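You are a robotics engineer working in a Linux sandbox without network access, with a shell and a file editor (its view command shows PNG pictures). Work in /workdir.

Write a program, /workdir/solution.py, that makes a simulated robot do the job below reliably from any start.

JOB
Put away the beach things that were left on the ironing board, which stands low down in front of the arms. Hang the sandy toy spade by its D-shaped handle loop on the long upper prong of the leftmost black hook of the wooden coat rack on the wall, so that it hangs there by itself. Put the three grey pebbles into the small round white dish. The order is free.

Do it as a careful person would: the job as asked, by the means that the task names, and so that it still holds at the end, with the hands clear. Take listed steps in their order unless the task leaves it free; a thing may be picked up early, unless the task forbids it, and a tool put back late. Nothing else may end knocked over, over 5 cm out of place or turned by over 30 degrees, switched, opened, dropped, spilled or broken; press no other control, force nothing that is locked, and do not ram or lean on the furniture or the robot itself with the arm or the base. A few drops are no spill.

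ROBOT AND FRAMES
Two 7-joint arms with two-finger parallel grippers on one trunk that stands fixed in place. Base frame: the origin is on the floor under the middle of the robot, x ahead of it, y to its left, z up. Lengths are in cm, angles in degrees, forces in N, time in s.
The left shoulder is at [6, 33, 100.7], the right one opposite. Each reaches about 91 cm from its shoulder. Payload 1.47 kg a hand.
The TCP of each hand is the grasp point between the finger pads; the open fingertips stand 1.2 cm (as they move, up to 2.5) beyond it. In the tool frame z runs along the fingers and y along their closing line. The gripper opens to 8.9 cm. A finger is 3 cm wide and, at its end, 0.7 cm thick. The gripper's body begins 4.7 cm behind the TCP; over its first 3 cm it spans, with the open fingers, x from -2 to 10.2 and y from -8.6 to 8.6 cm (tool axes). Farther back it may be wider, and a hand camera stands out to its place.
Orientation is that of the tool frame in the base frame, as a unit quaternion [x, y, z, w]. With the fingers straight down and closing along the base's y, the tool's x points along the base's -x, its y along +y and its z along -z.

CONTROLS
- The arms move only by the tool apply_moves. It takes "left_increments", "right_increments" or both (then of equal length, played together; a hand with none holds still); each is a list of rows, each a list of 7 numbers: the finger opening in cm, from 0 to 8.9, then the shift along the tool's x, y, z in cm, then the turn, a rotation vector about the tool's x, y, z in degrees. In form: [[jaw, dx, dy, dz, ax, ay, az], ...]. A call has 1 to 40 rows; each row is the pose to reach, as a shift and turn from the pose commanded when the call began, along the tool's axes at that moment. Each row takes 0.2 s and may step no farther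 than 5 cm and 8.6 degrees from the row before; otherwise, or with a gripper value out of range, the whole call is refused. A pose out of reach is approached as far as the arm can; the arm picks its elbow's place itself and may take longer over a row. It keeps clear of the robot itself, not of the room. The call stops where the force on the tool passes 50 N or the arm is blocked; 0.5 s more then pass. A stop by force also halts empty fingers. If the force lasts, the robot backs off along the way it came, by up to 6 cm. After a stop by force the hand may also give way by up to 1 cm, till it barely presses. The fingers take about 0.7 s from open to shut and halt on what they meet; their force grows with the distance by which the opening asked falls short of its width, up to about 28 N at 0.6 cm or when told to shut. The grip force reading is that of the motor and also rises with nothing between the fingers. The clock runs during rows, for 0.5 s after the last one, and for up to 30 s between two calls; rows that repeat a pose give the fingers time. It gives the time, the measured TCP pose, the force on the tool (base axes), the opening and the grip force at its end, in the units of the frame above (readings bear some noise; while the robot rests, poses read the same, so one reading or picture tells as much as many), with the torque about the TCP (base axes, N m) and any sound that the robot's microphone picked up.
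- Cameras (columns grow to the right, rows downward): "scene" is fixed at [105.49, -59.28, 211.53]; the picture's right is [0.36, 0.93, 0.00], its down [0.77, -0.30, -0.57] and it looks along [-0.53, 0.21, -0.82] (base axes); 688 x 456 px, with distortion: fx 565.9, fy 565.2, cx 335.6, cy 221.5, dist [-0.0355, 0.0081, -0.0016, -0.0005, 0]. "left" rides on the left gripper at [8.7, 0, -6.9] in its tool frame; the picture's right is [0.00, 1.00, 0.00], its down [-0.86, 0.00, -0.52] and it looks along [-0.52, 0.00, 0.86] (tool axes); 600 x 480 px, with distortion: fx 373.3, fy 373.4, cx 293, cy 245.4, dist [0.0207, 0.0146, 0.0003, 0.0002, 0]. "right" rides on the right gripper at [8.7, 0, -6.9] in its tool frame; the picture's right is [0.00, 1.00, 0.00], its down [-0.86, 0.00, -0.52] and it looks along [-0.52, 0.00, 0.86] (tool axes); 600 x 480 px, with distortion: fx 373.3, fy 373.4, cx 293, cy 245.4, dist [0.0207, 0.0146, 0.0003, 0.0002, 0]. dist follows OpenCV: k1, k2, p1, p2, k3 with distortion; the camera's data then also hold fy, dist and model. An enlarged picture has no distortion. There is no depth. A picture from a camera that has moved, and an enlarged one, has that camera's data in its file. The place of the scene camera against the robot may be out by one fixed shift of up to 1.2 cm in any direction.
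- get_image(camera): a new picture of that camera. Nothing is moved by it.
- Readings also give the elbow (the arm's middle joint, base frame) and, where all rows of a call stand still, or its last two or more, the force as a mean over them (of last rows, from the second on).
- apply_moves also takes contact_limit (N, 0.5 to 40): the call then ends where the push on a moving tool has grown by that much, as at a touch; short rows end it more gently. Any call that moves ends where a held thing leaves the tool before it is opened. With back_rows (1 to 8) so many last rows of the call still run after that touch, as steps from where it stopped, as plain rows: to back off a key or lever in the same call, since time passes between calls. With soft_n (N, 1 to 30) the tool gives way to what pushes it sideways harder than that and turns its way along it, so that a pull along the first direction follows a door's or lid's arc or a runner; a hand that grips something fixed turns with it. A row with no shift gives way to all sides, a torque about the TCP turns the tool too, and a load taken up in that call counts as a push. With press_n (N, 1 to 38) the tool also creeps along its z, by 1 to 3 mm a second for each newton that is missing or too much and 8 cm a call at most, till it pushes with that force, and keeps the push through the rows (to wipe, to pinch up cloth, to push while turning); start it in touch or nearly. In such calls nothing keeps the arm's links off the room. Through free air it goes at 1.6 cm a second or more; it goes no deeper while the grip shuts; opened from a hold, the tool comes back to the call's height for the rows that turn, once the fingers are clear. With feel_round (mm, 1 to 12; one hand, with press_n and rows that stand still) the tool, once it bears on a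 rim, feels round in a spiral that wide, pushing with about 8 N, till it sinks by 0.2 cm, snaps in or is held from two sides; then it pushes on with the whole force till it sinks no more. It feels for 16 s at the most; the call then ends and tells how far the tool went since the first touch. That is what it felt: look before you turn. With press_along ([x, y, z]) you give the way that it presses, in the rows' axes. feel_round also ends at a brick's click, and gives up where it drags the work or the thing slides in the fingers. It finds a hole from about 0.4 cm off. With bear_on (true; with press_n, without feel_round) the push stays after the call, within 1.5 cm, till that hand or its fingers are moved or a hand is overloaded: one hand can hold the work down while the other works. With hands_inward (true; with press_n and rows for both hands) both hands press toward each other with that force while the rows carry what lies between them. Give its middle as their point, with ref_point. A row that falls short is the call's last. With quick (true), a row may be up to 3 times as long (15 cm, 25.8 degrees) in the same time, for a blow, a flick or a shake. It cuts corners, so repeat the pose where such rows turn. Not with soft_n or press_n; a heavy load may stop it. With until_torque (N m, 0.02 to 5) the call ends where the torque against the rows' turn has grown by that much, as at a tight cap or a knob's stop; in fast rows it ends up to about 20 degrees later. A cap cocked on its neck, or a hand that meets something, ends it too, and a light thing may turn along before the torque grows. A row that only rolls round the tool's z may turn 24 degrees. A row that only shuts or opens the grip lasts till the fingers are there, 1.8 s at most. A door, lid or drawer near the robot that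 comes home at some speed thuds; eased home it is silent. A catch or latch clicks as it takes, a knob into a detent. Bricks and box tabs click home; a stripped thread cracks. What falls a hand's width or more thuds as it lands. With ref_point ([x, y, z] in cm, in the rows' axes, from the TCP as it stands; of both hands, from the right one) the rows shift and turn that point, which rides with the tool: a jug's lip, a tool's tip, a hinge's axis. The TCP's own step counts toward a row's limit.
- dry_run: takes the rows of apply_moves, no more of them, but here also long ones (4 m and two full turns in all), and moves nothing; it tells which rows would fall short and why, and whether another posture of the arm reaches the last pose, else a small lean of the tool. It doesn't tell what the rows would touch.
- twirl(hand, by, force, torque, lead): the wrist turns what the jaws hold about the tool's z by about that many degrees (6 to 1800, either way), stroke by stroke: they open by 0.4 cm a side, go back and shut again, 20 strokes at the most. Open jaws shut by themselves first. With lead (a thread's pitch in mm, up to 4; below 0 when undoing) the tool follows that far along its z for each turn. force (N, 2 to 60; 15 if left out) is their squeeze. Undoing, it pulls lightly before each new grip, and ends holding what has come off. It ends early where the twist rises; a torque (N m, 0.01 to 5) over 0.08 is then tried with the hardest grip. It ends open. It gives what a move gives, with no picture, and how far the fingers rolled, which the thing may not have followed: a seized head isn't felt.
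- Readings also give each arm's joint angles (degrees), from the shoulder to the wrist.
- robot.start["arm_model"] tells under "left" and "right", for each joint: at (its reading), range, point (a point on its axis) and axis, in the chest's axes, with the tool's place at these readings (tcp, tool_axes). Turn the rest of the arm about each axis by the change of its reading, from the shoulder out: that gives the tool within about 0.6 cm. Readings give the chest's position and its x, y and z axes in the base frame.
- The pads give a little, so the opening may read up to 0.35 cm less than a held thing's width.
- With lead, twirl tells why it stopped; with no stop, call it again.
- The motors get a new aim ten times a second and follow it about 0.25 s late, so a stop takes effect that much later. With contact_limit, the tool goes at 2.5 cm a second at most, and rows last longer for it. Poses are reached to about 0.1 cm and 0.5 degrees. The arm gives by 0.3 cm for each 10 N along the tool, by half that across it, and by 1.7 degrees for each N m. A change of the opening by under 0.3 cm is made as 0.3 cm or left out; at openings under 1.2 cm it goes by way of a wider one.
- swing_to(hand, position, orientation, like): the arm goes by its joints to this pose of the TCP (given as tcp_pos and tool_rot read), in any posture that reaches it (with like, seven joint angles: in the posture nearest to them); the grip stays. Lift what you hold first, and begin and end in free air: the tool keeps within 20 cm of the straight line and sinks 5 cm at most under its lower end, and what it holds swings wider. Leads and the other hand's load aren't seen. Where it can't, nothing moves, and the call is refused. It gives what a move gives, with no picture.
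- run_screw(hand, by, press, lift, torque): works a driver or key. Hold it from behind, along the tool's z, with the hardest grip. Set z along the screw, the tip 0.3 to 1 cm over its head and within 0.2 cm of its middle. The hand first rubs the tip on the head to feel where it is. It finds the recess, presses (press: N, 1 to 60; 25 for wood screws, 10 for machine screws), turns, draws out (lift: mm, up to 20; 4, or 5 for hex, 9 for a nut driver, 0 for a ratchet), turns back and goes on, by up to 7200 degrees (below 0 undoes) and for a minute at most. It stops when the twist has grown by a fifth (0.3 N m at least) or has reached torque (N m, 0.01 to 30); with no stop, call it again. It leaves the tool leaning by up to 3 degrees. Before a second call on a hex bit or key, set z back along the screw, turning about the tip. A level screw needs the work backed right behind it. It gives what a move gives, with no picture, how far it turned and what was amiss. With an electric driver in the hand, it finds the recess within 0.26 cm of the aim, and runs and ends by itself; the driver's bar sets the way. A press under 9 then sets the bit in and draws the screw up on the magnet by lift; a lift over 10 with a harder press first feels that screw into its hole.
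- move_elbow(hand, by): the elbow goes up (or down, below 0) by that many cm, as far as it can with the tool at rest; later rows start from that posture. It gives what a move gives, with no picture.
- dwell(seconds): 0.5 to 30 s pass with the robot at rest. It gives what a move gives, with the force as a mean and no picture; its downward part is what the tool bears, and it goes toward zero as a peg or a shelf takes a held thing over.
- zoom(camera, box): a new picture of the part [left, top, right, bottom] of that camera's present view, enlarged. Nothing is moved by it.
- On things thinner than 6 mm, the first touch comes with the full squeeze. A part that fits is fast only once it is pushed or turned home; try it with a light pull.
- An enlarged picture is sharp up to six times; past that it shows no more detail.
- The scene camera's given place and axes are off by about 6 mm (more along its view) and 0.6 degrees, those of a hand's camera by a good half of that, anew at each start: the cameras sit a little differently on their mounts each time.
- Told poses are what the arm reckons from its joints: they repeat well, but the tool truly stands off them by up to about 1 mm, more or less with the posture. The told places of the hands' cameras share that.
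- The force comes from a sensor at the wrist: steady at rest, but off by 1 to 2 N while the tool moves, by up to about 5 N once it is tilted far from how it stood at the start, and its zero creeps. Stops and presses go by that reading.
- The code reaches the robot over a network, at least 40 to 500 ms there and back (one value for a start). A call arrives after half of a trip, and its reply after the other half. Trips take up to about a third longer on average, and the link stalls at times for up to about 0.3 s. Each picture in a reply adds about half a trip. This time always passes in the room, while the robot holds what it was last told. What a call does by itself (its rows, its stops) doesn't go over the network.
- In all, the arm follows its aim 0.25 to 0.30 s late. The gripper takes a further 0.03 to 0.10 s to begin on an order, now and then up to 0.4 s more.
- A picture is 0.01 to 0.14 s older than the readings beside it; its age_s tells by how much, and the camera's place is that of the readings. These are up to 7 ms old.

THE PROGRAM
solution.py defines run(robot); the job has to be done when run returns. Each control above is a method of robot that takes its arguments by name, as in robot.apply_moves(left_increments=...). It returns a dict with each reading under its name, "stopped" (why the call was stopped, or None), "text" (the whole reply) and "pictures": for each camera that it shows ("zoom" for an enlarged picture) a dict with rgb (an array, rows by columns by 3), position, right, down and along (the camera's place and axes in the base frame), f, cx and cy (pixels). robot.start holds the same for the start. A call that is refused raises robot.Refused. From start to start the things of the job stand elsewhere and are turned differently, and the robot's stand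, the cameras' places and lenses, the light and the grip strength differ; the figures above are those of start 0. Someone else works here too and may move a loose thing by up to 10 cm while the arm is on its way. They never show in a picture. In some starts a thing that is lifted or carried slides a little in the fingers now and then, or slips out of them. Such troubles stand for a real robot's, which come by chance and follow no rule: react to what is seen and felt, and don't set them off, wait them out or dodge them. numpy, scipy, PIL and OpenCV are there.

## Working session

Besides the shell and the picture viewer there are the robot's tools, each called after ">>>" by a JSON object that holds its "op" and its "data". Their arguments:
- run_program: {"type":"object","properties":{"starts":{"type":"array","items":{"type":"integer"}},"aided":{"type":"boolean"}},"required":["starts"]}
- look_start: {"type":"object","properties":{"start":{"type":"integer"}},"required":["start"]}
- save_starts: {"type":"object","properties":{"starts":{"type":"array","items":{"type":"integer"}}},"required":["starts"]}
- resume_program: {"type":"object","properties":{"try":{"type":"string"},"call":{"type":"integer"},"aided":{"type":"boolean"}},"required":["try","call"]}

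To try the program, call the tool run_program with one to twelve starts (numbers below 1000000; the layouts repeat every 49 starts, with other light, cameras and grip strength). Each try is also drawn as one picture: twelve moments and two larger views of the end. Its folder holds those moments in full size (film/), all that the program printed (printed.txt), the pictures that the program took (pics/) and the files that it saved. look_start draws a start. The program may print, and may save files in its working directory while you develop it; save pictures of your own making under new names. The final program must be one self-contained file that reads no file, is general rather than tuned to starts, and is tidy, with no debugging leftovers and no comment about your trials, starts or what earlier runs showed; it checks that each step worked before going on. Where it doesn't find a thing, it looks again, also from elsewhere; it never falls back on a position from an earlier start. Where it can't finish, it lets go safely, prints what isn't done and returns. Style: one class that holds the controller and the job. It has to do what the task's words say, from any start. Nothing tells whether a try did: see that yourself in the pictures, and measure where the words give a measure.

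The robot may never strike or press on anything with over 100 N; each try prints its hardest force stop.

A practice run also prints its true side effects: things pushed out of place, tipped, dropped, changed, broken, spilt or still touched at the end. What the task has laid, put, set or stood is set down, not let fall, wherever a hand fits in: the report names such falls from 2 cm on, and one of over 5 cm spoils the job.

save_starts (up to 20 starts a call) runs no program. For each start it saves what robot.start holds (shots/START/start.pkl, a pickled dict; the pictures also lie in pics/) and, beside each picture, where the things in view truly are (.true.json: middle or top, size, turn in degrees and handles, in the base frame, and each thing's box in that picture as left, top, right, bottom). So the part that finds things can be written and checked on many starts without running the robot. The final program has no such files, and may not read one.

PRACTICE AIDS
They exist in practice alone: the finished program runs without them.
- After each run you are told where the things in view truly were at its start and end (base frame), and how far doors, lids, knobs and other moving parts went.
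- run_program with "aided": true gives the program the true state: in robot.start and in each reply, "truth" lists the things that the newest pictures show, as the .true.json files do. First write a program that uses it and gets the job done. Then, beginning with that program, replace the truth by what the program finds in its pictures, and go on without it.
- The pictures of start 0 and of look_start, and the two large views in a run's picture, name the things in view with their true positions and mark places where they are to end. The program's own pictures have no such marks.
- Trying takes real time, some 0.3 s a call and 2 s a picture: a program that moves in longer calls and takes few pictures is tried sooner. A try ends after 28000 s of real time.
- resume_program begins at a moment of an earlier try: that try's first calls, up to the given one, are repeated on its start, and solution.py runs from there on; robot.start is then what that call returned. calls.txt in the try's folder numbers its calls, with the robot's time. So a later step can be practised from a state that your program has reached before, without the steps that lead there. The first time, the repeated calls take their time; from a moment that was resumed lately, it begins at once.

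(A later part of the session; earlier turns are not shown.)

```bash
cd /workdir; cat tmp/mk.sh; cat tmp/footer.py; wc -l tmp/core.py; sed -n 1,420p tmp/core.py
```

```text
#!/bin/sh
cd /workdir; if [ "$1" = clean ]; then cp tmp/core.py solution.py; else cat tmp/core.py tmp/footer.py > solution.py; fi; python3 -c "import ast;ast.parse(open('solution.py').read())"; wc -l solution.py


# ---- development logging
import time, traceback
np.set_printoptions(precision=2, suppress=True, linewidth=250)
_LOG = open("log.txt", "w")
def _f(x):
    if isinstance(x, SimpleNamespace):
        return "<" + " ".join(f"{k}={_f(v)}" for k, v in vars(x).items() if k in ("point", "quality", "heading", "tilt", "hand", "knob", "facing", "area", "opening", "cost", "fit", "inside") and not hasattr(x, "light")) + ">"
    if isinstance(x, np.ndarray):
        return "R" if x.shape == (3, 3) and abs(np.linalg.det(x) - 1) < .01 else str(x).replace("\n", "") if x.size < 20 else "..."
    if isinstance(x, (float, np.floating)): return "%.2f" % x
    if isinstance(x, (list, tuple)): return "(" + ",".join(map(_f, x)) + ")"
    return "fn" if callable(x) else str(x)
def _log(*a): print(*a, file=_LOG, flush=True)
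_N = [0]
_call = BeachThings.call
def _logged_call(self, control, **a):
    _N[0] += 1
    h = a.get("hand") or a.get("camera") or ("left" if "left_increments" in a else "right")
    before = self.pose(h)[0]
    try: r = _call(self, control, **a)
    except Exception as e:
        _log("  #%d REFUSED" % _N[0], control, e); raise
    s = self.state
    snd = [l for l in r["text"].split("\n") if "sound" in l or "hear" in l]
    if control == "get_image":
        p, T = self.pose(h)
        _log("  #%d look" % _N[0], h, "settle", p - before, "told mount", T.T @ (r["pictures"][h]["position"] - p), snd or "")
    else:
        _log("  #%d %.0fs" % (_N[0], s["time_s"]), control[:5], h, self.pose(h)[0], "q", np.round(s[h + "_joint angles"]).astype(int), "w", s[h + "_width"], "F", s[h + "_force"], (r["stopped"] or "")[:75], snd or "")
    return r
BeachThings.call = _logged_call
def _wrap(name, extra=None):
    fn = getattr(BeachThings, name)
    def w(self, *a, **k):
        t = time.process_time()
        try: r = fn(self, *a, **k)
        except Exception as e:
            _log(name, "RAISED", repr(e)); raise
        if name != "move" or not r:
            _log(name, _f(a), "->", _f(r), _f(extra(self, *a)) if extra else "", "%.1fcpu" % (time.process_time() - t) if name in ("notice",) else "")
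        return r
    setattr(BeachThings, name, w)
for _n in "move board_height locate_hooks pick_spade thread_loop spade_hangs prong_in_front pick_pebble plan_set_down set_in_dish set_aside put_back grasp free_spot attempt".split():
    _wrap(_n) if _n != "prong_in_front" else _wrap(_n)
_wrap("calibrate", lambda s, v: s.mount[v.hand])
_wrap("feel_board", lambda s, h: s.top)
_wrap("outline_board", lambda s, v: (s.top, s.corners.min(0), s.corners.max(0)))
_wrap("notice", lambda s, *v: ("dish", s.dish, "spade", s.spade, s.pebbles))
_wrap("find_hook", lambda s: s.hook)
_wrap("check_grip", lambda s, h: s.load.fit)
_rel = BeachThings.release
def _release(self, hand, opening):
    if self.holds(hand): _log("release underside %.2f" % self.underside(hand), "rel dish", self.dish and (self.pose(hand)[0] + self.pose(hand)[1] @ self.load.inside - self.dish.point))
    return _rel(self, hand, opening)
BeachThings.release = _release
1006 tmp/core.py
"""Hang the toy spade on the leftmost coat hook and put the three pebbles into the dish.

Lengths are in cm and angles in degrees, in the base frame unless noted. The tool's
attitude is given as a heading (the side on which its camera rides) and a tilt (0 with
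the fingers straight down, 90 with the fingers level along the heading).
"""
from itertools import product
from types import SimpleNamespace

import cv2
import numpy as np
from scipy.spatial import ConvexHull
from scipy.spatial.transform import Rotation

HANDS = ("left", "right")
UP = np.array([0.0, 0.0, 1.0])

# The robot.
OPEN = 8.9
CAMERA = np.array([8.7, 0.0, -6.9])  # in the tool frame
WRIST_BACK, WRIST_ASIDE, ARM_SPAN = 24.7, 7.6, 63.3
ELBOW_UP = [0, -27, 0, 97, 0, 110, 0]

# The things. Places on the spade are counted from the loop's bar toward the blade.
PEBBLES, PEBBLE_HEIGHT, PEBBLE_AREA = 3, 1.8, 9.5
DISH_HEIGHT, DISH_RIM, DISH_WALL, DISH_FOOT, DISH_FLOOR = 4.2, 4.0, 0.15, 3.7, 0.6
TUBE, LOOP_HALF, LOOP_SIDE, LOOP_END = 0.75, 2.92, 2.25, 4.65
BLADE_START, BLADE_END, BLADE_HALF = 22.6, 33.7, 4.0
HOOK_HEIGHT, PRONG_SLOPE, PRONG_KNOB = 9.7, 49.5, 0.6

CARRY = 5.0  # how far above the board a pebble is carried


def unit(vector):
    return vector / np.linalg.norm(vector, axis=-1, keepdims=True)


def level(heading):
    """The level unit vector(s) of the heading(s)."""
    angle = np.radians(heading)
    return np.stack([np.cos(angle), np.sin(angle), np.zeros_like(angle)], axis=-1)


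def bearing(vector):
    return np.degrees(np.arctan2(vector[1], vector[0]))


def wrap(angle):
    return (angle + 180) % 360 - 180


def apart(first, second):
    """The level distance between points."""
    return np.linalg.norm((first - second)[..., :2], axis=-1)


def attitude(heading, tilt):
    return Rotation.from_euler("ZY", [heading, -tilt], degrees=True).as_matrix() * [1, -1, -1]


def fingertip(opening):
    """How far the fingertips stand beyond the TCP."""
    return np.sqrt(5.5 ** 2 - (opening / 2 - 0.9) ** 2) - 3.0


def stroke(start, end, radius, count):
    """Outline rows (point, direction, radius) for both edges of a straight tube."""
    start, end = np.array(start, float), np.array(end, float)
    points, way = np.linspace(start, end, count), np.tile(unit(end - start), (count, 1))
    return np.vstack([np.c_[points, side * way, np.full(count, radius)] for side in (1, -1)])


def mirrored(outline):
    return np.vstack([outline, outline * [1, -1, 1, 1, -1, 1, 1]])


def climb(score, start, steps, count=5, rounds=5):
    """Maximise score(candidates, fineness) on ever finer grids; gives the best and its score."""
    best = np.array(start, float)
    grid = np.array(list(product(np.arange(count) - count // 2, repeat=len(best))))
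    for fineness in 0.5 ** np.arange(rounds):
        candidates = best + grid * steps * fineness
        scores = score(candidates, fineness)
        best = candidates[np.argmax(scores)]
    return best, scores.max()


class BeachThings:
    """The controller and the job. A step that can't be done raises RuntimeError."""

    def __init__(self, robot):
        self.robot = robot
        self.state = dict(robot.start)
        chest = np.array(self.state["chest position"])
        self.shoulder = {hand: chest + self.state["arm_model"][hand]["point"][0] for hand in HANDS}
        self.inward = {"left": level(-90.0), "right": level(90.0)}
        self.jaw = dict.fromkeys(HANDS, OPEN)
        self.mount = dict.fromkeys(HANDS, CAMERA)
        self.top = self.corners = self.sides = None  # the board
        self.spade = self.dish = self.hook = None
        self.pebbles = []  # those on the board
        self.load = None  # what a hand holds
        self.hung = False
        self.in_dish = 0

    # ---------------------------------------------------------------- moving

    def call(self, control, **arguments):
        reply = getattr(self.robot, control)(**arguments)
        self.state.update(reply)
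        return reply

    def pose(self, hand):
        tool = Rotation.from_quat(self.state[hand + "_tool_rot"]).as_matrix()
        return np.array(self.state[hand + "_tcp_pos"]), tool

    def width(self, hand):
        return self.state[hand + "_width"]

    def holds(self, hand):
        return self.jaw[hand] == 0 and self.width(hand) > 1.0

    def reaches(self, hand, point, tool):
        wrist = point - WRIST_BACK * tool[:, 2] - self.shoulder[hand]
        along = wrist @ tool[:, 2]
        return np.hypot(along, np.sqrt(wrist @ wrist - along ** 2) - WRIST_ASIDE) <= ARM_SPAN

    def lean_and_roll(self, hand, point, tool):
        """The tool's lean from straight down, and its heading within the wrist's range."""
        axis = np.cross(tool[:, 2], UP)
        sine = np.linalg.norm(axis)
        lean = axis / max(sine, 1e-9) * np.arctan2(sine, -tool[2, 2])
        outward = bearing(point - WRIST_BACK * tool[:, 2] - self.shoulder[hand])
        heading = bearing(Rotation.from_rotvec(-lean).apply(tool[:, 0]))
        return lean, outward + wrap(heading - outward)

    def move(self, hand, point=None, tool=None, jaw=None, pace=3.5, touch=None):
        """Take the TCP along a straight line, pace cm a row; True if it got to the end."""
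        start, start_tool = self.pose(hand)
        point = start if point is None else point
        tool = start_tool if tool is None else tool
        self.jaw[hand] = self.jaw[hand] if jaw is None else jaw
        lean0, roll0 = self.lean_and_roll(hand, start, start_tool)
        lean1, roll1 = self.lean_and_roll(hand, point, tool)
        turn = np.hypot(np.degrees(np.linalg.norm(lean1 - lean0)), roll1 - roll0)
        count = int(np.ceil(max(1, np.linalg.norm(point - start) / pace, turn / 6.5)))
        path = [(start + (point - start) * part,
                 Rotation.from_rotvec(lean0 + (lean1 - lean0) * part).as_matrix()
                 @ attitude(roll0 + (roll1 - roll0) * part, 0))
                for part in np.arange(1, count + 1) / count]
        for first in range(0, count, 24):
            here, axes = self.pose(hand)
            stretch = path[first:first + 24]
            rows = [[self.jaw[hand], *(axes.T @ (to - here)),
                     *Rotation.from_matrix(axes.T @ turned).as_rotvec(degrees=True)]
                    for to, turned in stretch]
            guard = {"contact_limit": touch} if touch else {}
            reply = self.call("apply_moves", **{hand + "_increments": np.array(rows).tolist()}, **guard)
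            if reply["stopped"] or np.linalg.norm(self.pose(hand)[0] - stretch[-1][0]) > 1.0:
                return False
        return True

    def rise(self, hand, height):
        """Lift the TCP straight up to this height, or as far as the arm reaches."""
        point, tool = self.pose(hand)
        lift = height - point[2]
        while lift > 0 and not self.reaches(hand, point + lift * UP, tool):
            lift -= 0.5
        return lift <= 0 or self.move(hand, point + lift * UP, pace=1.5)

    def home(self, hand):
        return self.shoulder[hand] + [28, 0, 23] + 3 * self.inward[hand]

    def swing_home(self, hand):
        """Go home by the joints, into the elbow-up posture from which all other moves start."""
        self.call("swing_to", hand=hand, position=self.home(hand).tolist(), like=ELBOW_UP,
                  orientation=Rotation.from_matrix(attitude(0, 0)).as_quat().tolist())

    def park(self, hand):
        if np.linalg.norm(self.pose(hand)[0] - self.home(hand)) > 1:
            if self.top is not None:
                self.rise(hand, self.top + 10)
            there = self.move(hand, self.home(hand), attitude(0, 0), jaw=OPEN)
            if not there or abs(self.state[hand + "_joint angles"][2]) > 15:
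                self.swing_home(hand)

    def go(self, hand, point, tool, jaw):
        """Take the empty hand through free air to a pose, if need be by way of its home."""
        if not self.move(hand, point, tool, jaw):
            self.park(hand)
            if not self.move(hand, point, tool, jaw):
                raise RuntimeError(f"the {hand} hand didn't get where it had to")

    def make_room(self, hand):
        self.park("left" if hand == "right" else "right")

    def look_from(self, hand, eye, heading, tilt):
        """A view from this place of the camera, or from the nearest that the arm reaches."""
        tool = attitude(heading, tilt)
        point = eye - tool @ CAMERA
        while not self.reaches(hand, point, tool):
            point = point + unit(self.shoulder[hand] + WRIST_BACK * tool[:, 2] - point)
        self.go(hand, point, tool, OPEN)
        return self.look(hand)

    # ---------------------------------------------------------------- pictures

    def look(self, hand):
        """A picture from the hand's camera, with its geometry and the channels worked on."""
        picture = self.call("get_image", camera=hand)["pictures"][hand]
        tcp, tool = self.pose(hand)
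        view = SimpleNamespace(
            hand=hand, tcp=tcp, tool=tool, eye=tcp + tool @ self.mount[hand],
            axes=np.array([picture["right"], picture["down"], picture["along"]]),
            focal=np.array([picture["f"], picture["fy"]]),
            centre=np.array([picture["cx"], picture["cy"]]), dist=np.array(picture["dist"]))
        logs = np.log(cv2.GaussianBlur(picture["rgb"].astype(np.float32), (0, 0), 0.9) + 4)
        view.light = logs.mean(axis=2)
        view.colour = np.dstack([view.light, 3 * (logs[..., 0] - logs[..., 2])])
        # Red against green tells the things from the blue cover; the blue term evens out shadows.
        view.warmth = cv2.GaussianBlur(logs @ np.float32([1, -1.25, 0.25]), (0, 0), 1.2)
        view.clear = ~self.shape(view, [tcp + part @ tool.T for part in self.hand_parts(hand)], 9)
        return view

    def hand_parts(self, hand):
        """Corners of the boxes, in the tool frame, that hide the room from the hand's camera."""
        half, tip = self.width(hand) / 2, fingertip(self.width(hand))
        boxes = [((-1.6, 1.6), (half, half + 0.8), (tip, tip - 4.5)),
                 ((-0.8, 0.8), (half, half + 1.4), (tip - 0.8, tip - 4.5)),
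                 ((-1.6, 2.0), (half - 0.3, half + 2.2), (tip - 3.6, -4.7))]
        parts = [np.array(list(product(*box))) * [1, side, 1] for box in boxes for side in (1, -1)]
        parts.append(np.array(list(product((-2, 2), (-8.6, 8.6), (-4.0, -4.7)))))
        if self.holds(hand):
            parts.append(self.load.inside + list(product((-2.2, 2.2), (-half, half), (-0.9, 0.9))))
        return parts

    @staticmethod
    def project(view, points):
        local = (points - view.eye) @ view.axes.T
        flat = local[..., :2] / np.maximum(local[..., 2:], 1e-3)
        radial = np.minimum((flat ** 2).sum(axis=-1, keepdims=True), 4)
        pixels = flat * (1 + view.dist[0] * radial + view.dist[1] * radial ** 2) * view.focal
        return np.clip(pixels + view.centre, -9000, 9000)

    @staticmethod
    def rays(view, pixels):
        bent = (pixels - view.centre) / view.focal
        flat = bent
        for _ in range(3):
            radial = (flat ** 2).sum(axis=-1, keepdims=True)
            flat = bent / (1 + view.dist[0] * radial + view.dist[1] * radial ** 2)
        return unit(flat @ view.axes[:2] + view.axes[2])

    def on_level(self, view, pixels, height):
        """Where the pixels' rays meet the level plane at this height."""
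        rays = self.rays(view, pixels)
        return view.eye + rays * (height - view.eye[2]) / np.minimum(rays[..., 2:], -1e-3)

    def sample(self, view, image, points):
        """The image's values where the points show; NaN outside the picture."""
        pixels = self.project(view, points).reshape(-1, points.shape[-2], 2).astype(np.float32)
        values = cv2.remap(image.astype(np.float32), pixels, None, cv2.INTER_LINEAR,
                           borderValue=(np.nan,) * 4)
        return values.reshape(points.shape[:-1] + image.shape[2:])

    def shape(self, view, solids, border):
        """The mask of convex solids, widened by a border of so many pixels."""
        mask = np.zeros(view.light.shape, np.uint8)
        for corners in solids:
            hull = cv2.convexHull(self.project(view, corners).round().astype(np.int32))
            cv2.fillConvexPoly(mask, hull, 1)
        return cv2.dilate(mask, self.disc(border)) > 0

    @staticmethod
    def disc(radius):
        return cv2.getStructuringElement(cv2.MORPH_ELLIPSE, (2 * int(radius) + 1,) * 2)

    @staticmethod
    def blobs(mask):
        """The pixels (column, row) of each connected part of a mask, the largest first."""
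        count, labels, stats, _ = cv2.connectedComponentsWithStats(mask.astype(np.uint8))
        order = [k for k in np.argsort(-stats[:, 4]) if k and stats[k, 4] >= 40]
        return [np.argwhere(labels == k)[:, ::-1] for k in order]

    def edge_score(self, view, outline, origins, frames, reach, image=None):
        """For each placing of the outline, how well (0 to 1) edges in the picture follow it."""
        if image is None:
            image = np.where(view.clear[..., None], view.colour, np.nan)
        to_base = np.swapaxes(frames, -1, -2)
        points = origins[:, None] + outline[:, :3] @ to_base
        across = unit(np.cross(outline[:, 3:6] @ to_base, points - view.eye))
        inner, outer = (self.sample(view, image, points + across * (outline[:, 6:] + offset))
                        for offset in (-reach, reach))
        step = np.linalg.norm(inner - outer, axis=-1)
        return np.nan_to_num(step / (step + 0.25), nan=0.25).mean(axis=-1)

    def calibrate(self, view):
        """Find the camera's true place on its hand from the outline of the fingers."""
        half, tip = self.width(view.hand) / 2, fingertip(self.width(view.hand))
        outline = mirrored(np.vstack([
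            stroke([-1.55, half, tip - 3.2], [-1.55, half, tip - 0.4], 0, 8),
            stroke([-1.2, half, tip], [1.2, half, tip], 0, 8),
            stroke([1.45, half + 0.1, tip - 0.1], [1.45, half + 0.6, tip - 0.1], 0, 6),
            stroke([1.55, half + 0.7, tip - 0.4], [1.55, half + 0.7, tip - 1.1], 0, 4)]))

        def score(mounts, fineness):
            return self.edge_score(view, outline, view.eye - mounts @ view.tool.T, view.tool,
                                   max(0.15 * fineness, 0.03), view.light[..., None])

        mount, quality = climb(score, CAMERA, 0.25, count=9)
        if quality > 0.5:
            self.mount[view.hand] = mount
        return quality > 0.5

    # ---------------------------------------------------------------- the board

    def cover(self, view):
        """The mask of what may be the board's cover: cool in colour and without hard edges."""
        cool = view.warmth < np.percentile(view.warmth[view.clear], 25) + 0.07
        smooth = cv2.GaussianBlur(view.light, (0, 0), 1.2)
        even = cv2.morphologyEx(smooth, cv2.MORPH_GRADIENT, self.disc(2)) < 0.16
        return cv2.morphologyEx((cool & even & view.clear).astype(np.uint8), cv2.MORPH_OPEN, self.disc(5))

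    def board_height(self, first, second):
        """The height at which two views of the cover agree best, and their correlation there."""
        pixels = self.blobs(self.cover(first))[0][None, ::10]
        grain = [np.where(view.clear, np.clip(view.light - cv2.GaussianBlur(view.light, (0, 0), 4),
                                              -0.05, 0.05), np.nan) for view in (first, second)]
        own = grain[0][pixels[..., 1], pixels[..., 0]]

        def agreement(height):
            other = self.sample(second, grain[1], self.on_level(first, pixels, height))
            both = np.isfinite(other)
            return np.corrcoef(own[both], other[both])[0, 1] if both.sum() > 1000 else 0

        return max((agreement(height), height) for height in first.eye[2] - np.arange(25, 80, 0.2))[::-1]

    def outline_board(self, views):
        middle = np.mean([view.eye for view in views], axis=0)
        offsets = np.stack(np.meshgrid(np.arange(-60, 60, 0.4), np.arange(-90, 90, 0.4), [0]), axis=-1)
        grid = offsets[:, :, 0] + [middle[0], middle[1], self.top]
        seen = sum(self.sample(view, view.clear, grid) > 0.5 for view in views)
        covered = sum(self.sample(view, self.cover(view), grid) > 0.5 for view in views)
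        cells = self.blobs(covered > 0.5 * seen)[0]
        points = grid[cells[:, 1], cells[:, 0], :2].astype(np.float32)
        hull = ConvexHull(cv2.approxPolyDP(cv2.convexHull(points), 0.3, True)[:, 0])
        self.corners, self.sides = hull.points, hull.equations - [0, 0, 0.4]

    def inset(self, points):
        """How far inside the board's edge the points lie."""
        return -(points[..., :2] @ self.sides[:, :2].T + self.sides[:, 2]).max(axis=-1)

    def find_board(self):
        """Measure the board's height and outline from two views of each hand."""
        for ahead in (46, 34, 58):
            views, heights = [], []
            for hand in HANDS:
                eye = self.shoulder[hand] + [ahead, 0, 36] + 15 * self.inward[hand]
                views += [self.look_from(hand, eye + [shift, 0, 0], 0, 36) for shift in (10, 0)]
                self.calibrate(views[-1])
                heights.append(self.board_height(*views[-2:]))
            heights = [height for height, agreement in heights if agreement > 0.15]
            if heights and np.ptp(heights) < 2:
                self.top = np.mean(heights)
                self.outline_board(views)
                self.notice(*views)
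                return views
        raise RuntimeError("the ironing board wasn't found")

    def free_spot(self, hand, near):
        """A place on the board, clear of its edge and of all things, close to the given one."""
        low, high = self.corners.min(axis=0), self.corners.max(axis=0)
        spots = np.array(list(product(np.arange(low[0], high[0], 2), np.arange(low[1], high[1], 2), [self.top])))
        room = self.inset(spots)
        for point, radius, _ in self.obstacles():
            room = np.minimum(room, apart(spots, point) - radius)
        for spot in spots[np.argsort(0.1 * apart(spots, near) - np.minimum(room, 8.5))]:
            if self.reaches(hand, spot + 12 * UP, attitude(bearing(spot - self.shoulder[hand]), 0)):
                return spot
        raise RuntimeError("no free place on the board is within reach")

    def feel_board(self, hand):
        """Refine the board's height by a light touch on a bare place."""
        self.make_room(hand)
        for ahead in (45, 52, 38):
            spot = self.free_spot(hand, self.shoulder[hand] + [ahead, 0, 0] + 15 * self.inward[hand])
            height = fingertip(5.0)
            self.go(hand, spot + (height + 8) * UP, attitude(bearing(spot - self.shoulder[hand]), 0), 5.0)
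            view = self.look(hand)
            self.calibrate(view)
            if not self.bare(view, spot, 4):
                self.notice(view)
                continue
            if self.move(hand, spot + (height + 1.5) * UP, pace=0.5, touch=4):
                touched = not self.move(hand, spot + (height - 2) * UP, pace=0.1, touch=3)
                felt = self.pose(hand)[0][2] - height
                self.rise(hand, spot[2] + height + 8)
                if touched:
                    self.top = felt
                    return
            self.rise(hand, spot[2] + height + 8)
        raise RuntimeError("the board's top wasn't felt where it was seen")

    # ---------------------------------------------------------------- the things on the board

    def warm(self, view):
        """Masks of what differs from the cover, and of the part of the view that shows the board."""
        if not hasattr(view, "masks"):
            pixels = np.moveaxis(np.indices(view.light.shape)[::-1], 0, -1)
            board = (self.inset(self.on_level(view, pixels, self.top)) > 0) & view.clear
            cover = np.percentile(view.warmth[board], 40) if board.any() else np.inf
            view.masks = view.warmth > cover + 0.085, board
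        return view.masks

    def ring(self, view, centres, radius):
        """For each centre, the share of a level circle round it that shows a thing; NaN if hidden."""
        image = np.where(view.clear, self.warm(view)[0], np.nan)
        values = self.sample(view, image, centres[:, None] + radius * level(np.arange(0, 360, 20.0)))
        shown = np.isfinite(values).sum(axis=1)
        return np.where(shown >= 9, np.nansum(values, axis=1) / np.maximum(shown, 1), np.nan)
```

```bash
cd /workdir; sed -n 420,760p tmp/core.py
```

```text
        return np.where(shown >= 9, np.nansum(values, axis=1) / np.maximum(shown, 1), np.nan)

    def bare(self, view, point, radius):
        shares = [self.ring(view, point[None], part * radius)[0] for part in (0.3, 0.65, 1)]
        return bool(np.max(shares) < 0.2)

    def places(self, height, inset):
        """A grid of places at this height over the board, so far inside its edge."""
        low, high = self.corners.min(axis=0), self.corners.max(axis=0)
        axes = np.arange(low[0], high[0], 0.5), np.arange(low[1], high[1], 0.5), [self.top + height]
        points = np.stack(np.meshgrid(*axes), axis=-1).reshape(-1, 3)
        return points[self.inset(points) > inset]

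    def find_dish(self, view):
        """The middle of the dish's foot, from the circle of its rim."""
        centres = self.places(DISH_HEIGHT, 2)
        centres = centres[self.ring(view, centres, DISH_RIM - 0.8) > 0.9]
        if not len(centres):
            return None
        round_ = np.arange(0, 360, 10.0)
        rim = np.vstack([np.c_[DISH_RIM * level(round_), side * level(round_ + 90), np.full(36, DISH_WALL)]
                         for side in (1, -1)])
        pixel = (view.eye[2] - self.top) / view.focal[0]

        def score(places, fineness):
            return self.edge_score(view, rim, np.c_[places, np.full(len(places), centres[0, 2])],
                                   np.eye(3), max(0.3 * fineness, 1.2 * pixel))

        starts = centres[np.argsort(-score(centres[:, :2], 1))[:4], :2]
        place, quality = max((climb(score, start, 0.2, rounds=3) for start in starts), key=lambda fit: fit[1])
        return SimpleNamespace(point=np.r_[place, self.top], quality=quality) if quality > 0.42 else None

    @staticmethod
    def handle_outline():
        """The loop and the start of the shaft; x runs from the bar toward the blade."""
        return mirrored(np.vstack([
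            stroke([0, 0.25, 0], [0, LOOP_HALF - 1, 0], TUBE, 5),
            stroke([1, LOOP_HALF, 0], [LOOP_SIDE - 0.4, LOOP_HALF, 0], TUBE, 4),
            stroke([LOOP_SIDE + 0.4, LOOP_HALF - 0.5, 0], [LOOP_END - 0.8, 1, 0], TUBE, 4),
            stroke([LOOP_END + 0.8, 0, 0], [LOOP_END + 9, 0, 0], TUBE, 6)]))

    @staticmethod
    def spade_frames(headings, slopes):
        """Axes of the spade with its loop toward the heading, raised by the slope."""
        angles = np.stack(np.broadcast_arrays(np.add(headings, 180), slopes), axis=-1)
        return Rotation.from_euler("ZY", angles, degrees=True).as_matrix()

    def find_spade(self, view):
        """The middle of the bar and the heading of the loop, for a spade lying on the board."""
        holes = self.places(TUBE, 1)
        holes = holes[self.ring(view, holes, 0.5) < 0.5]
        share = self.ring(view, holes, 2.3) if len(holes) else holes[:, 0]
        holes = holes[np.argsort(-share)[:min(30, (share > 0.55).sum())]]
        if not len(holes):
            return None
        outline, pixel = self.handle_outline(), (view.eye[2] - self.top) / view.focal[0]

        def score(poses, fineness):
            bars = np.c_[poses[:, :2], np.full(len(poses), self.top + TUBE)] + 2 * level(poses[:, 2])
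            return self.edge_score(view, outline, bars, self.spade_frames(poses[:, 2], 0),
                                   max(0.5 * fineness, 1.2 * pixel))

        poses = np.array([[*hole[:2], heading] for hole in holes for heading in range(-180, 180, 6)])
        pose, quality = climb(score, poses[np.argmax(score(poses, 1))], [0.3, 0.3, 3], rounds=4)
        bar = np.r_[pose[:2], self.top + TUBE] + 2 * level(pose[2])
        return SimpleNamespace(point=bar, heading=pose[2], quality=quality) if quality > 0.5 else None

    def known_solids(self):
        """Convex solids that enclose the dish and the spade."""
        solids = []
        if self.dish:
            circle = level(np.arange(0, 360, 15.0))
            solids.append(self.dish.point + np.vstack([DISH_FOOT * circle,
                                                       (DISH_RIM + DISH_WALL) * circle + DISH_HEIGHT * UP]))
        if self.spade:
            frame, wide = self.spade_frames(self.spade.heading, 0), LOOP_HALF + TUBE
            plans = [[(-TUBE, wide), (LOOP_SIDE + 0.5, wide), (LOOP_END + TUBE, TUBE)],
                     [(LOOP_END, TUBE), (BLADE_START, TUBE)],
                     [(BLADE_START, BLADE_HALF), (BLADE_END - 3, BLADE_HALF), (BLADE_END, 0.5)]]
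            solids += [self.spade.point + np.array([[x, side * y, z] for x, y in plan for side in (1, -1)
                                                    for z in (-0.4, 0.4)]) @ frame.T for plan in plans]
        return solids

    def find_pebbles(self, view):
        """The pebbles that show on the board, each with its middle and its outline."""
        warm, board = self.warm(view)
        per_cm = view.focal[0] / (view.eye[2] - self.top)
        mask = warm & board & ~self.shape(view, self.known_solids(), 0.45 * per_cm)
        mask = cv2.morphologyEx(mask.astype(np.uint8), cv2.MORPH_OPEN, self.disc(0.6 * per_cm))
        inside = cv2.erode(view.clear.astype(np.uint8), self.disc(2), borderValue=0)
        found = []
        for pixels in self.blobs(mask):
            if not inside[pixels[:, 1], pixels[:, 0]].all():
                continue
            points = self.on_level(view, pixels, self.top + PEBBLE_HEIGHT / 2)[:, :2].astype(np.float32)
            count = max(1, int(cv2.contourArea(cv2.convexHull(points)) / PEBBLE_AREA + 0.2))
            if count > PEBBLES:
                continue
            labels = cv2.kmeans(points, count, None, (cv2.TERM_CRITERIA_MAX_ITER, 20, 0), 3,
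                                cv2.KMEANS_PP_CENTERS)[1].ravel()
            for label in range(count):
                hull = cv2.convexHull(points[labels == label])
                middle, size, _ = cv2.minAreaRect(hull)
                if cv2.contourArea(hull) > 0.4 * PEBBLE_AREA and min(size) > 1.8 and max(size) < 6.2:
                    found.append(SimpleNamespace(point=np.r_[middle, self.top + PEBBLE_HEIGHT / 2],
                                                 outline=hull[:, 0], area=cv2.contourArea(hull)))
        return found

    def notice(self, *views):
        """Bring what is known of the things on the board up to date with these views."""
        def best(finder):
            return max(filter(None, map(finder, views)), key=lambda thing: thing.quality, default=None)

        self.dish = best(self.find_dish) or self.dish
        if not self.hung:
            self.spade = best(self.find_spade) or self.spade
        for view in views:
            self.pebbles = [pebble for pebble in self.pebbles if not self.bare(view, pebble.point, 1)]
            for pebble in self.find_pebbles(view):
                same = [known for known in self.pebbles if apart(known.point, pebble.point) < 2.5]
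                if not same:
                    self.pebbles.append(pebble)
                elif pebble.area > 0.8 * min(same[0].area, PEBBLE_AREA):
                    vars(same[0]).update(vars(pebble))

    def survey(self, enough):
        """Look the board over anew, from one place after another until enough() holds."""
        self.spade = self.dish = None
        near = self.corners[:, 0].min()
        middle = (self.corners[:, 1].min() + self.corners[:, 1].max()) / 2
        views = []
        for ahead, aside, tilt in ((10, 20, 36), (24, 32, 30), (18, 14, 24)):
            for hand in HANDS:
                self.rise(hand, self.top + 10)
                if self.pose(hand)[0][2] < self.top + 25:
                    self.park(hand)
            for hand in HANDS:
                eye = np.array([near + ahead, np.clip(middle, -5, 5), self.top + 48]) - aside * self.inward[hand]
                views.append(self.look_from(hand, eye, 0, tilt))
            self.pebbles = []
            self.notice(*views)
            if enough():
                return True
        return False

    def obstacles(self, but=None):
        """Upright cylinders (middle, radius, height) that enclose the things on the board."""
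        found = [(pebble.point, 2.2, PEBBLE_HEIGHT) for pebble in self.pebbles if pebble is not but]
        if self.dish:
            found.append((self.dish.point, DISH_RIM + DISH_WALL, DISH_HEIGHT))
        if self.spade and self.spade is not but:
            for along in np.arange(2, BLADE_END - 2, 2):
                radius = TUBE + 0.4 if LOOP_END < along < BLADE_START else BLADE_HALF + 0.3
                found.append((self.spade.point - along * level(self.spade.heading), radius, 2 * TUBE))
        return found

    @staticmethod
    def hand_points(opening):
        """Points on the outside of the fingers and the body's underside, in the tool frame."""
        half, tip = opening / 2, fingertip(opening)
        points = np.array([*product((-1.55, 0, 1.55), (half, half + 0.7), tip - np.arange(0, 4, 0.65)),
                           *product((-0.75, 0.75), [half + 1.3], tip - np.arange(0.8, 4, 0.6)),
                           *product((-1.55, 1.55), [half + 2.2], [tip - 4.3]),
                           *product([-2], (0, 4.3, 8.6), [-4.7]), *product([-6], (0, 2), [-8])])
        return np.vstack([points, points * [1, -1, 1]])

    def clearance(self, point, tool, opening, but):
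        """The gap that the hand, lowered to this pose, keeps from the other things."""
        points = point + self.hand_points(opening) @ tool.T
        gaps = [apart(points[points[:, 2] < self.top + height + 0.3], middle).min() - radius
                for middle, radius, height in self.obstacles(but)]
        return min(gaps, default=np.inf)

    def grasp_height(self, tilt, width):
        """The TCP's height at which the fingers, shut to this width, just clear the board."""
        angle = np.radians(tilt)
        return self.top + (fingertip(width) - 0.35) * np.cos(angle) + 1.2 * np.sin(angle) + 0.55

    def grasp(self, hand, grip, least, most):
        """Lower the hand, shut it and lift; True if it then holds something of such a width."""
        self.move(hand, np.r_[grip.point[:2], self.pose(hand)[0][2]], grip.tool, jaw=grip.opening)
        self.move(hand, grip.point, grip.tool, pace=0.5, touch=4)
        if np.linalg.norm(self.pose(hand)[0] - grip.point) < 0.45:
            self.move(hand, jaw=0)
            if least < self.width(hand) < most:
                self.load = grip
                self.rise(hand, grip.point[2] + CARRY)
                if self.holds(hand):
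                    return True
        self.release(hand, grip.opening)
        return False

    def release(self, hand, opening):
        self.move(hand, jaw=opening)
        self.load = None
        self.rise(hand, max(self.pose(hand)[0][2], self.top + 9.5))

    # ---------------------------------------------------------------- the spade

    def hook_tips(self, view):
        """For each upright black shape on wood: the ray to its tip, and the angle that it spans."""
        ground = cv2.morphologyEx(view.light, cv2.MORPH_CLOSE, np.ones((1, 61), np.uint8))
        dark = (ground - view.light > 0.5) & view.clear
        dark = cv2.morphologyEx(dark.astype(np.uint8), cv2.MORPH_CLOSE, self.disc(2))
        tips = []
        for pixels in self.blobs(dark):
            low, high = pixels.min(axis=0), pixels.max(axis=0)
            tall = high[1] - low[1]
            if tall > max(25, 0.7 * (high[0] - low[0])) and low[1] > 2:
                knob = pixels[pixels[:, 1] <= low[1] + tall * 2 * PRONG_KNOB / HOOK_HEIGHT]
                tips.append((self.rays(view, knob.mean(axis=0)), tall / view.focal[1]))
        return tips

    def locate_hooks(self, first, second):
        """The knobs on the upper prongs of the hooks that show in both views."""
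        knobs = []
        for (ray1, span1), (ray2, span2) in product(self.hook_tips(first), self.hook_tips(second)):
            far1, far2 = np.linalg.lstsq(np.c_[ray1, -ray2], second.eye - first.eye, rcond=None)[0]
            one, other = first.eye + far1 * ray1, second.eye + far2 * ray2
            sizes = np.array([span1 * far1 * ray1 @ first.axes[2], span2 * far2 * ray2 @ second.axes[2]])
            if np.linalg.norm(one - other) < 0.6 and np.all(abs(sizes / HOOK_HEIGHT - 1) < 0.25):
                knobs.append((one + other) / 2)
        return np.array(knobs).reshape(-1, 3)

    def view_hooks(self, hand, eye, heading, aside, toe_in):
        views = [self.look_from(hand, eye + side * (aside * level(heading + 90.0) - 2.5 * UP),
                                heading - side * toe_in, 110) for side in (-1, 1)]
        return self.locate_hooks(*views), views[-1]

    def find_hook(self):
        """Find the row of hooks on the wall, and the knob of the leftmost one from close by."""
        ways = (("right", -90), ("right", -45), ("left", 90), ("left", 45), ("right", 0))
        for height, (hand, heading) in product((59, 45), ways):
            self.make_room(hand)
            eye = self.shoulder[hand] + [26, 0, height] + 13 * self.inward[hand]
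            for _ in range(3):
                knobs, view = self.view_hooks(hand, eye, heading, 8, 0)
                row = max((knobs[abs(knobs[:, 2] - knob[2]) < 0.8] for knob in knobs), key=len, default=[])
                if len(row) < 2:
                    break
                row = row[np.argsort(-row @ level(heading + 90.0))]
                spacing = (row[0] - row[-1]) / (len(row) - 1)
                # It is the leftmost only if the place of a further one showed in the pictures.
                if np.isnan(self.sample(view, view.light, row[:1] + 1.15 * spacing)).any():
                    eye = eye + 8 * unit(spacing)
                    continue
                facing = bearing(spacing) - 90
                knobs, _ = self.view_hooks(hand, row[0] - 27 * level(facing) - 2 * UP, facing, 7, 12)
                for knob in knobs[np.linalg.norm(knobs - row[0], axis=1) < 3]:
                    self.hook = SimpleNamespace(hand=hand, knob=knob, facing=facing)
                    return
                eye = eye - 3 * UP
            self.park(hand)
        raise RuntimeError("the coat rack's leftmost hook wasn't found")

    def plan_spade_grip(self, hand):
        """A grip on the shaft from which the hand's camera sees the whole loop."""
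        heading = self.spade.heading
        for tilt, along, opening in product((30, 20, 38), (10, 10.8, 9.3), (4.8, 3.2)):
            tool = attitude(heading, tilt)
            point = np.r_[(self.spade.point - along * level(heading))[:2], self.grasp_height(tilt, 2 * TUBE)]
            if (abs(wrap(heading - bearing(point - self.shoulder[hand]))) < 165
                    and self.reaches(hand, point + 10 * UP, tool)
                    and self.clearance(point, tool, opening, self.spade) > 0.4):
                pinch = self.spade.point - (along + 0.3) * level(heading)
                return SimpleNamespace(point=point, tool=tool, opening=opening, inside=tool.T @ (pinch - point),
                                       fit=np.array([along + 0.3, 0, tilt]))
        raise RuntimeError("the spade's shaft can't be gripped where it lies")

    def pick_spade(self, hand):
        self.make_room(hand)
        for _ in range(3):
            grip, expected = self.plan_spade_grip(hand), self.spade
            self.go(hand, grip.point + 10 * UP, grip.tool, grip.opening)
            self.notice(self.look(hand))
            if self.spade is expected:
                return False
            if apart(self.spade.point, expected.point) < 2 and abs(wrap(self.spade.heading - expected.heading)) < 10:
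                return self.grasp(hand, self.plan_spade_grip(hand), 1.0, 2.3)
        return False

    def held_spade(self, fits):
        """Bar and axes of the spade in the tool frame, for rows of (length, yaw, pitch) in the grip."""
        frames = self.spade_frames(fits[..., 1], fits[..., 2])
        return self.load.inside - fits[..., :1] * frames[..., 0], frames

    def check_grip(self, hand):
        """Measure anew how the spade sits in the fingers; gives the view, or None if it doesn't show."""
        view, outline = self.look(hand), self.handle_outline()

        def score(fits, fineness):
            bars, frames = self.held_spade(fits)
            return self.edge_score(view, outline, view.tcp + bars @ view.tool.T, view.tool @ frames,
                                   max(0.2 * fineness, 0.05))

        fit, quality = climb(score, self.load.fit, [0.3, 1.2, 3], count=9, rounds=4)
        if not self.holds(hand) or quality < 0.36:
            return None
        self.load.fit = fit
        return view

    def bring_bar(self, hand, offset, lean, **how):
        """Take the loop's bar to this offset from the knob, the spade leaning so far toward the wall."""
        _, yaw, pitch = self.load.fit
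        tool = attitude(self.hook.facing, 90 - lean + pitch)
        return self.move(hand, self.hook.knob + offset - tool @ self.held_spade(self.load.fit)[0], tool, **how)

    def prong_in_front(self, view, bar, frame):
        """Whether a black prong passes in front of the loop's bar."""
        light = self.sample(view, view.light, bar + np.linspace(-2.6, 2.6, 53)[:, None] * frame[:, 1])
        return bool(np.percentile(light, 70) - np.sort(light[6:-6])[3] > 0.6)

    def thread_loop(self, hand):
        """Pass the loop over the prong and lower it on; if that fails, back away and give False."""
        out, slope = -level(self.hook.facing), np.radians(PRONG_SLOPE)
        along = np.cos(slope) * out + np.sin(slope) * UP
        above = np.cos(slope) * UP - np.sin(slope) * out
        front, mouth = 12 * out, 1.9 * above + 3 * along
        if not (self.bring_bar(hand, front, 30) and self.check_grip(hand)):
            return False
        if self.bring_bar(hand, mouth, 30, pace=0.5, touch=5) and self.check_grip(hand):
            self.bring_bar(hand, mouth, 30, pace=0.5, touch=5)
            self.bring_bar(hand, 1.9 * above - 2 * along, 30, pace=0.3, touch=3)
            view = self.check_grip(hand)
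            bar, frame = self.held_spade(self.load.fit)
            if view and self.prong_in_front(view, view.tcp + view.tool @ bar, view.tool @ frame):
                self.bring_bar(hand, 1.7 * above - 2.4 * along, 22, pace=0.3, touch=3)
                self.bring_bar(hand, 0.7 * above - 2.4 * along, 22, pace=0.1, touch=2)
                return self.holds(hand)
            self.bring_bar(hand, mouth, 30, pace=0.5)
        self.bring_bar(hand, front, 30, pace=1.5)
        return False

    def spade_hangs(self, view):
        """Whether the view shows the spade's loop on the prong."""
        outline, out = self.handle_outline(), -level(self.hook.facing)
        basis = np.array([out, np.cross(UP, out), UP])

        def placed(poses):
            frames = self.spade_frames(self.hook.facing, 90 - poses[..., 3])
            return self.hook.knob + poses[..., :3] @ basis, frames
```

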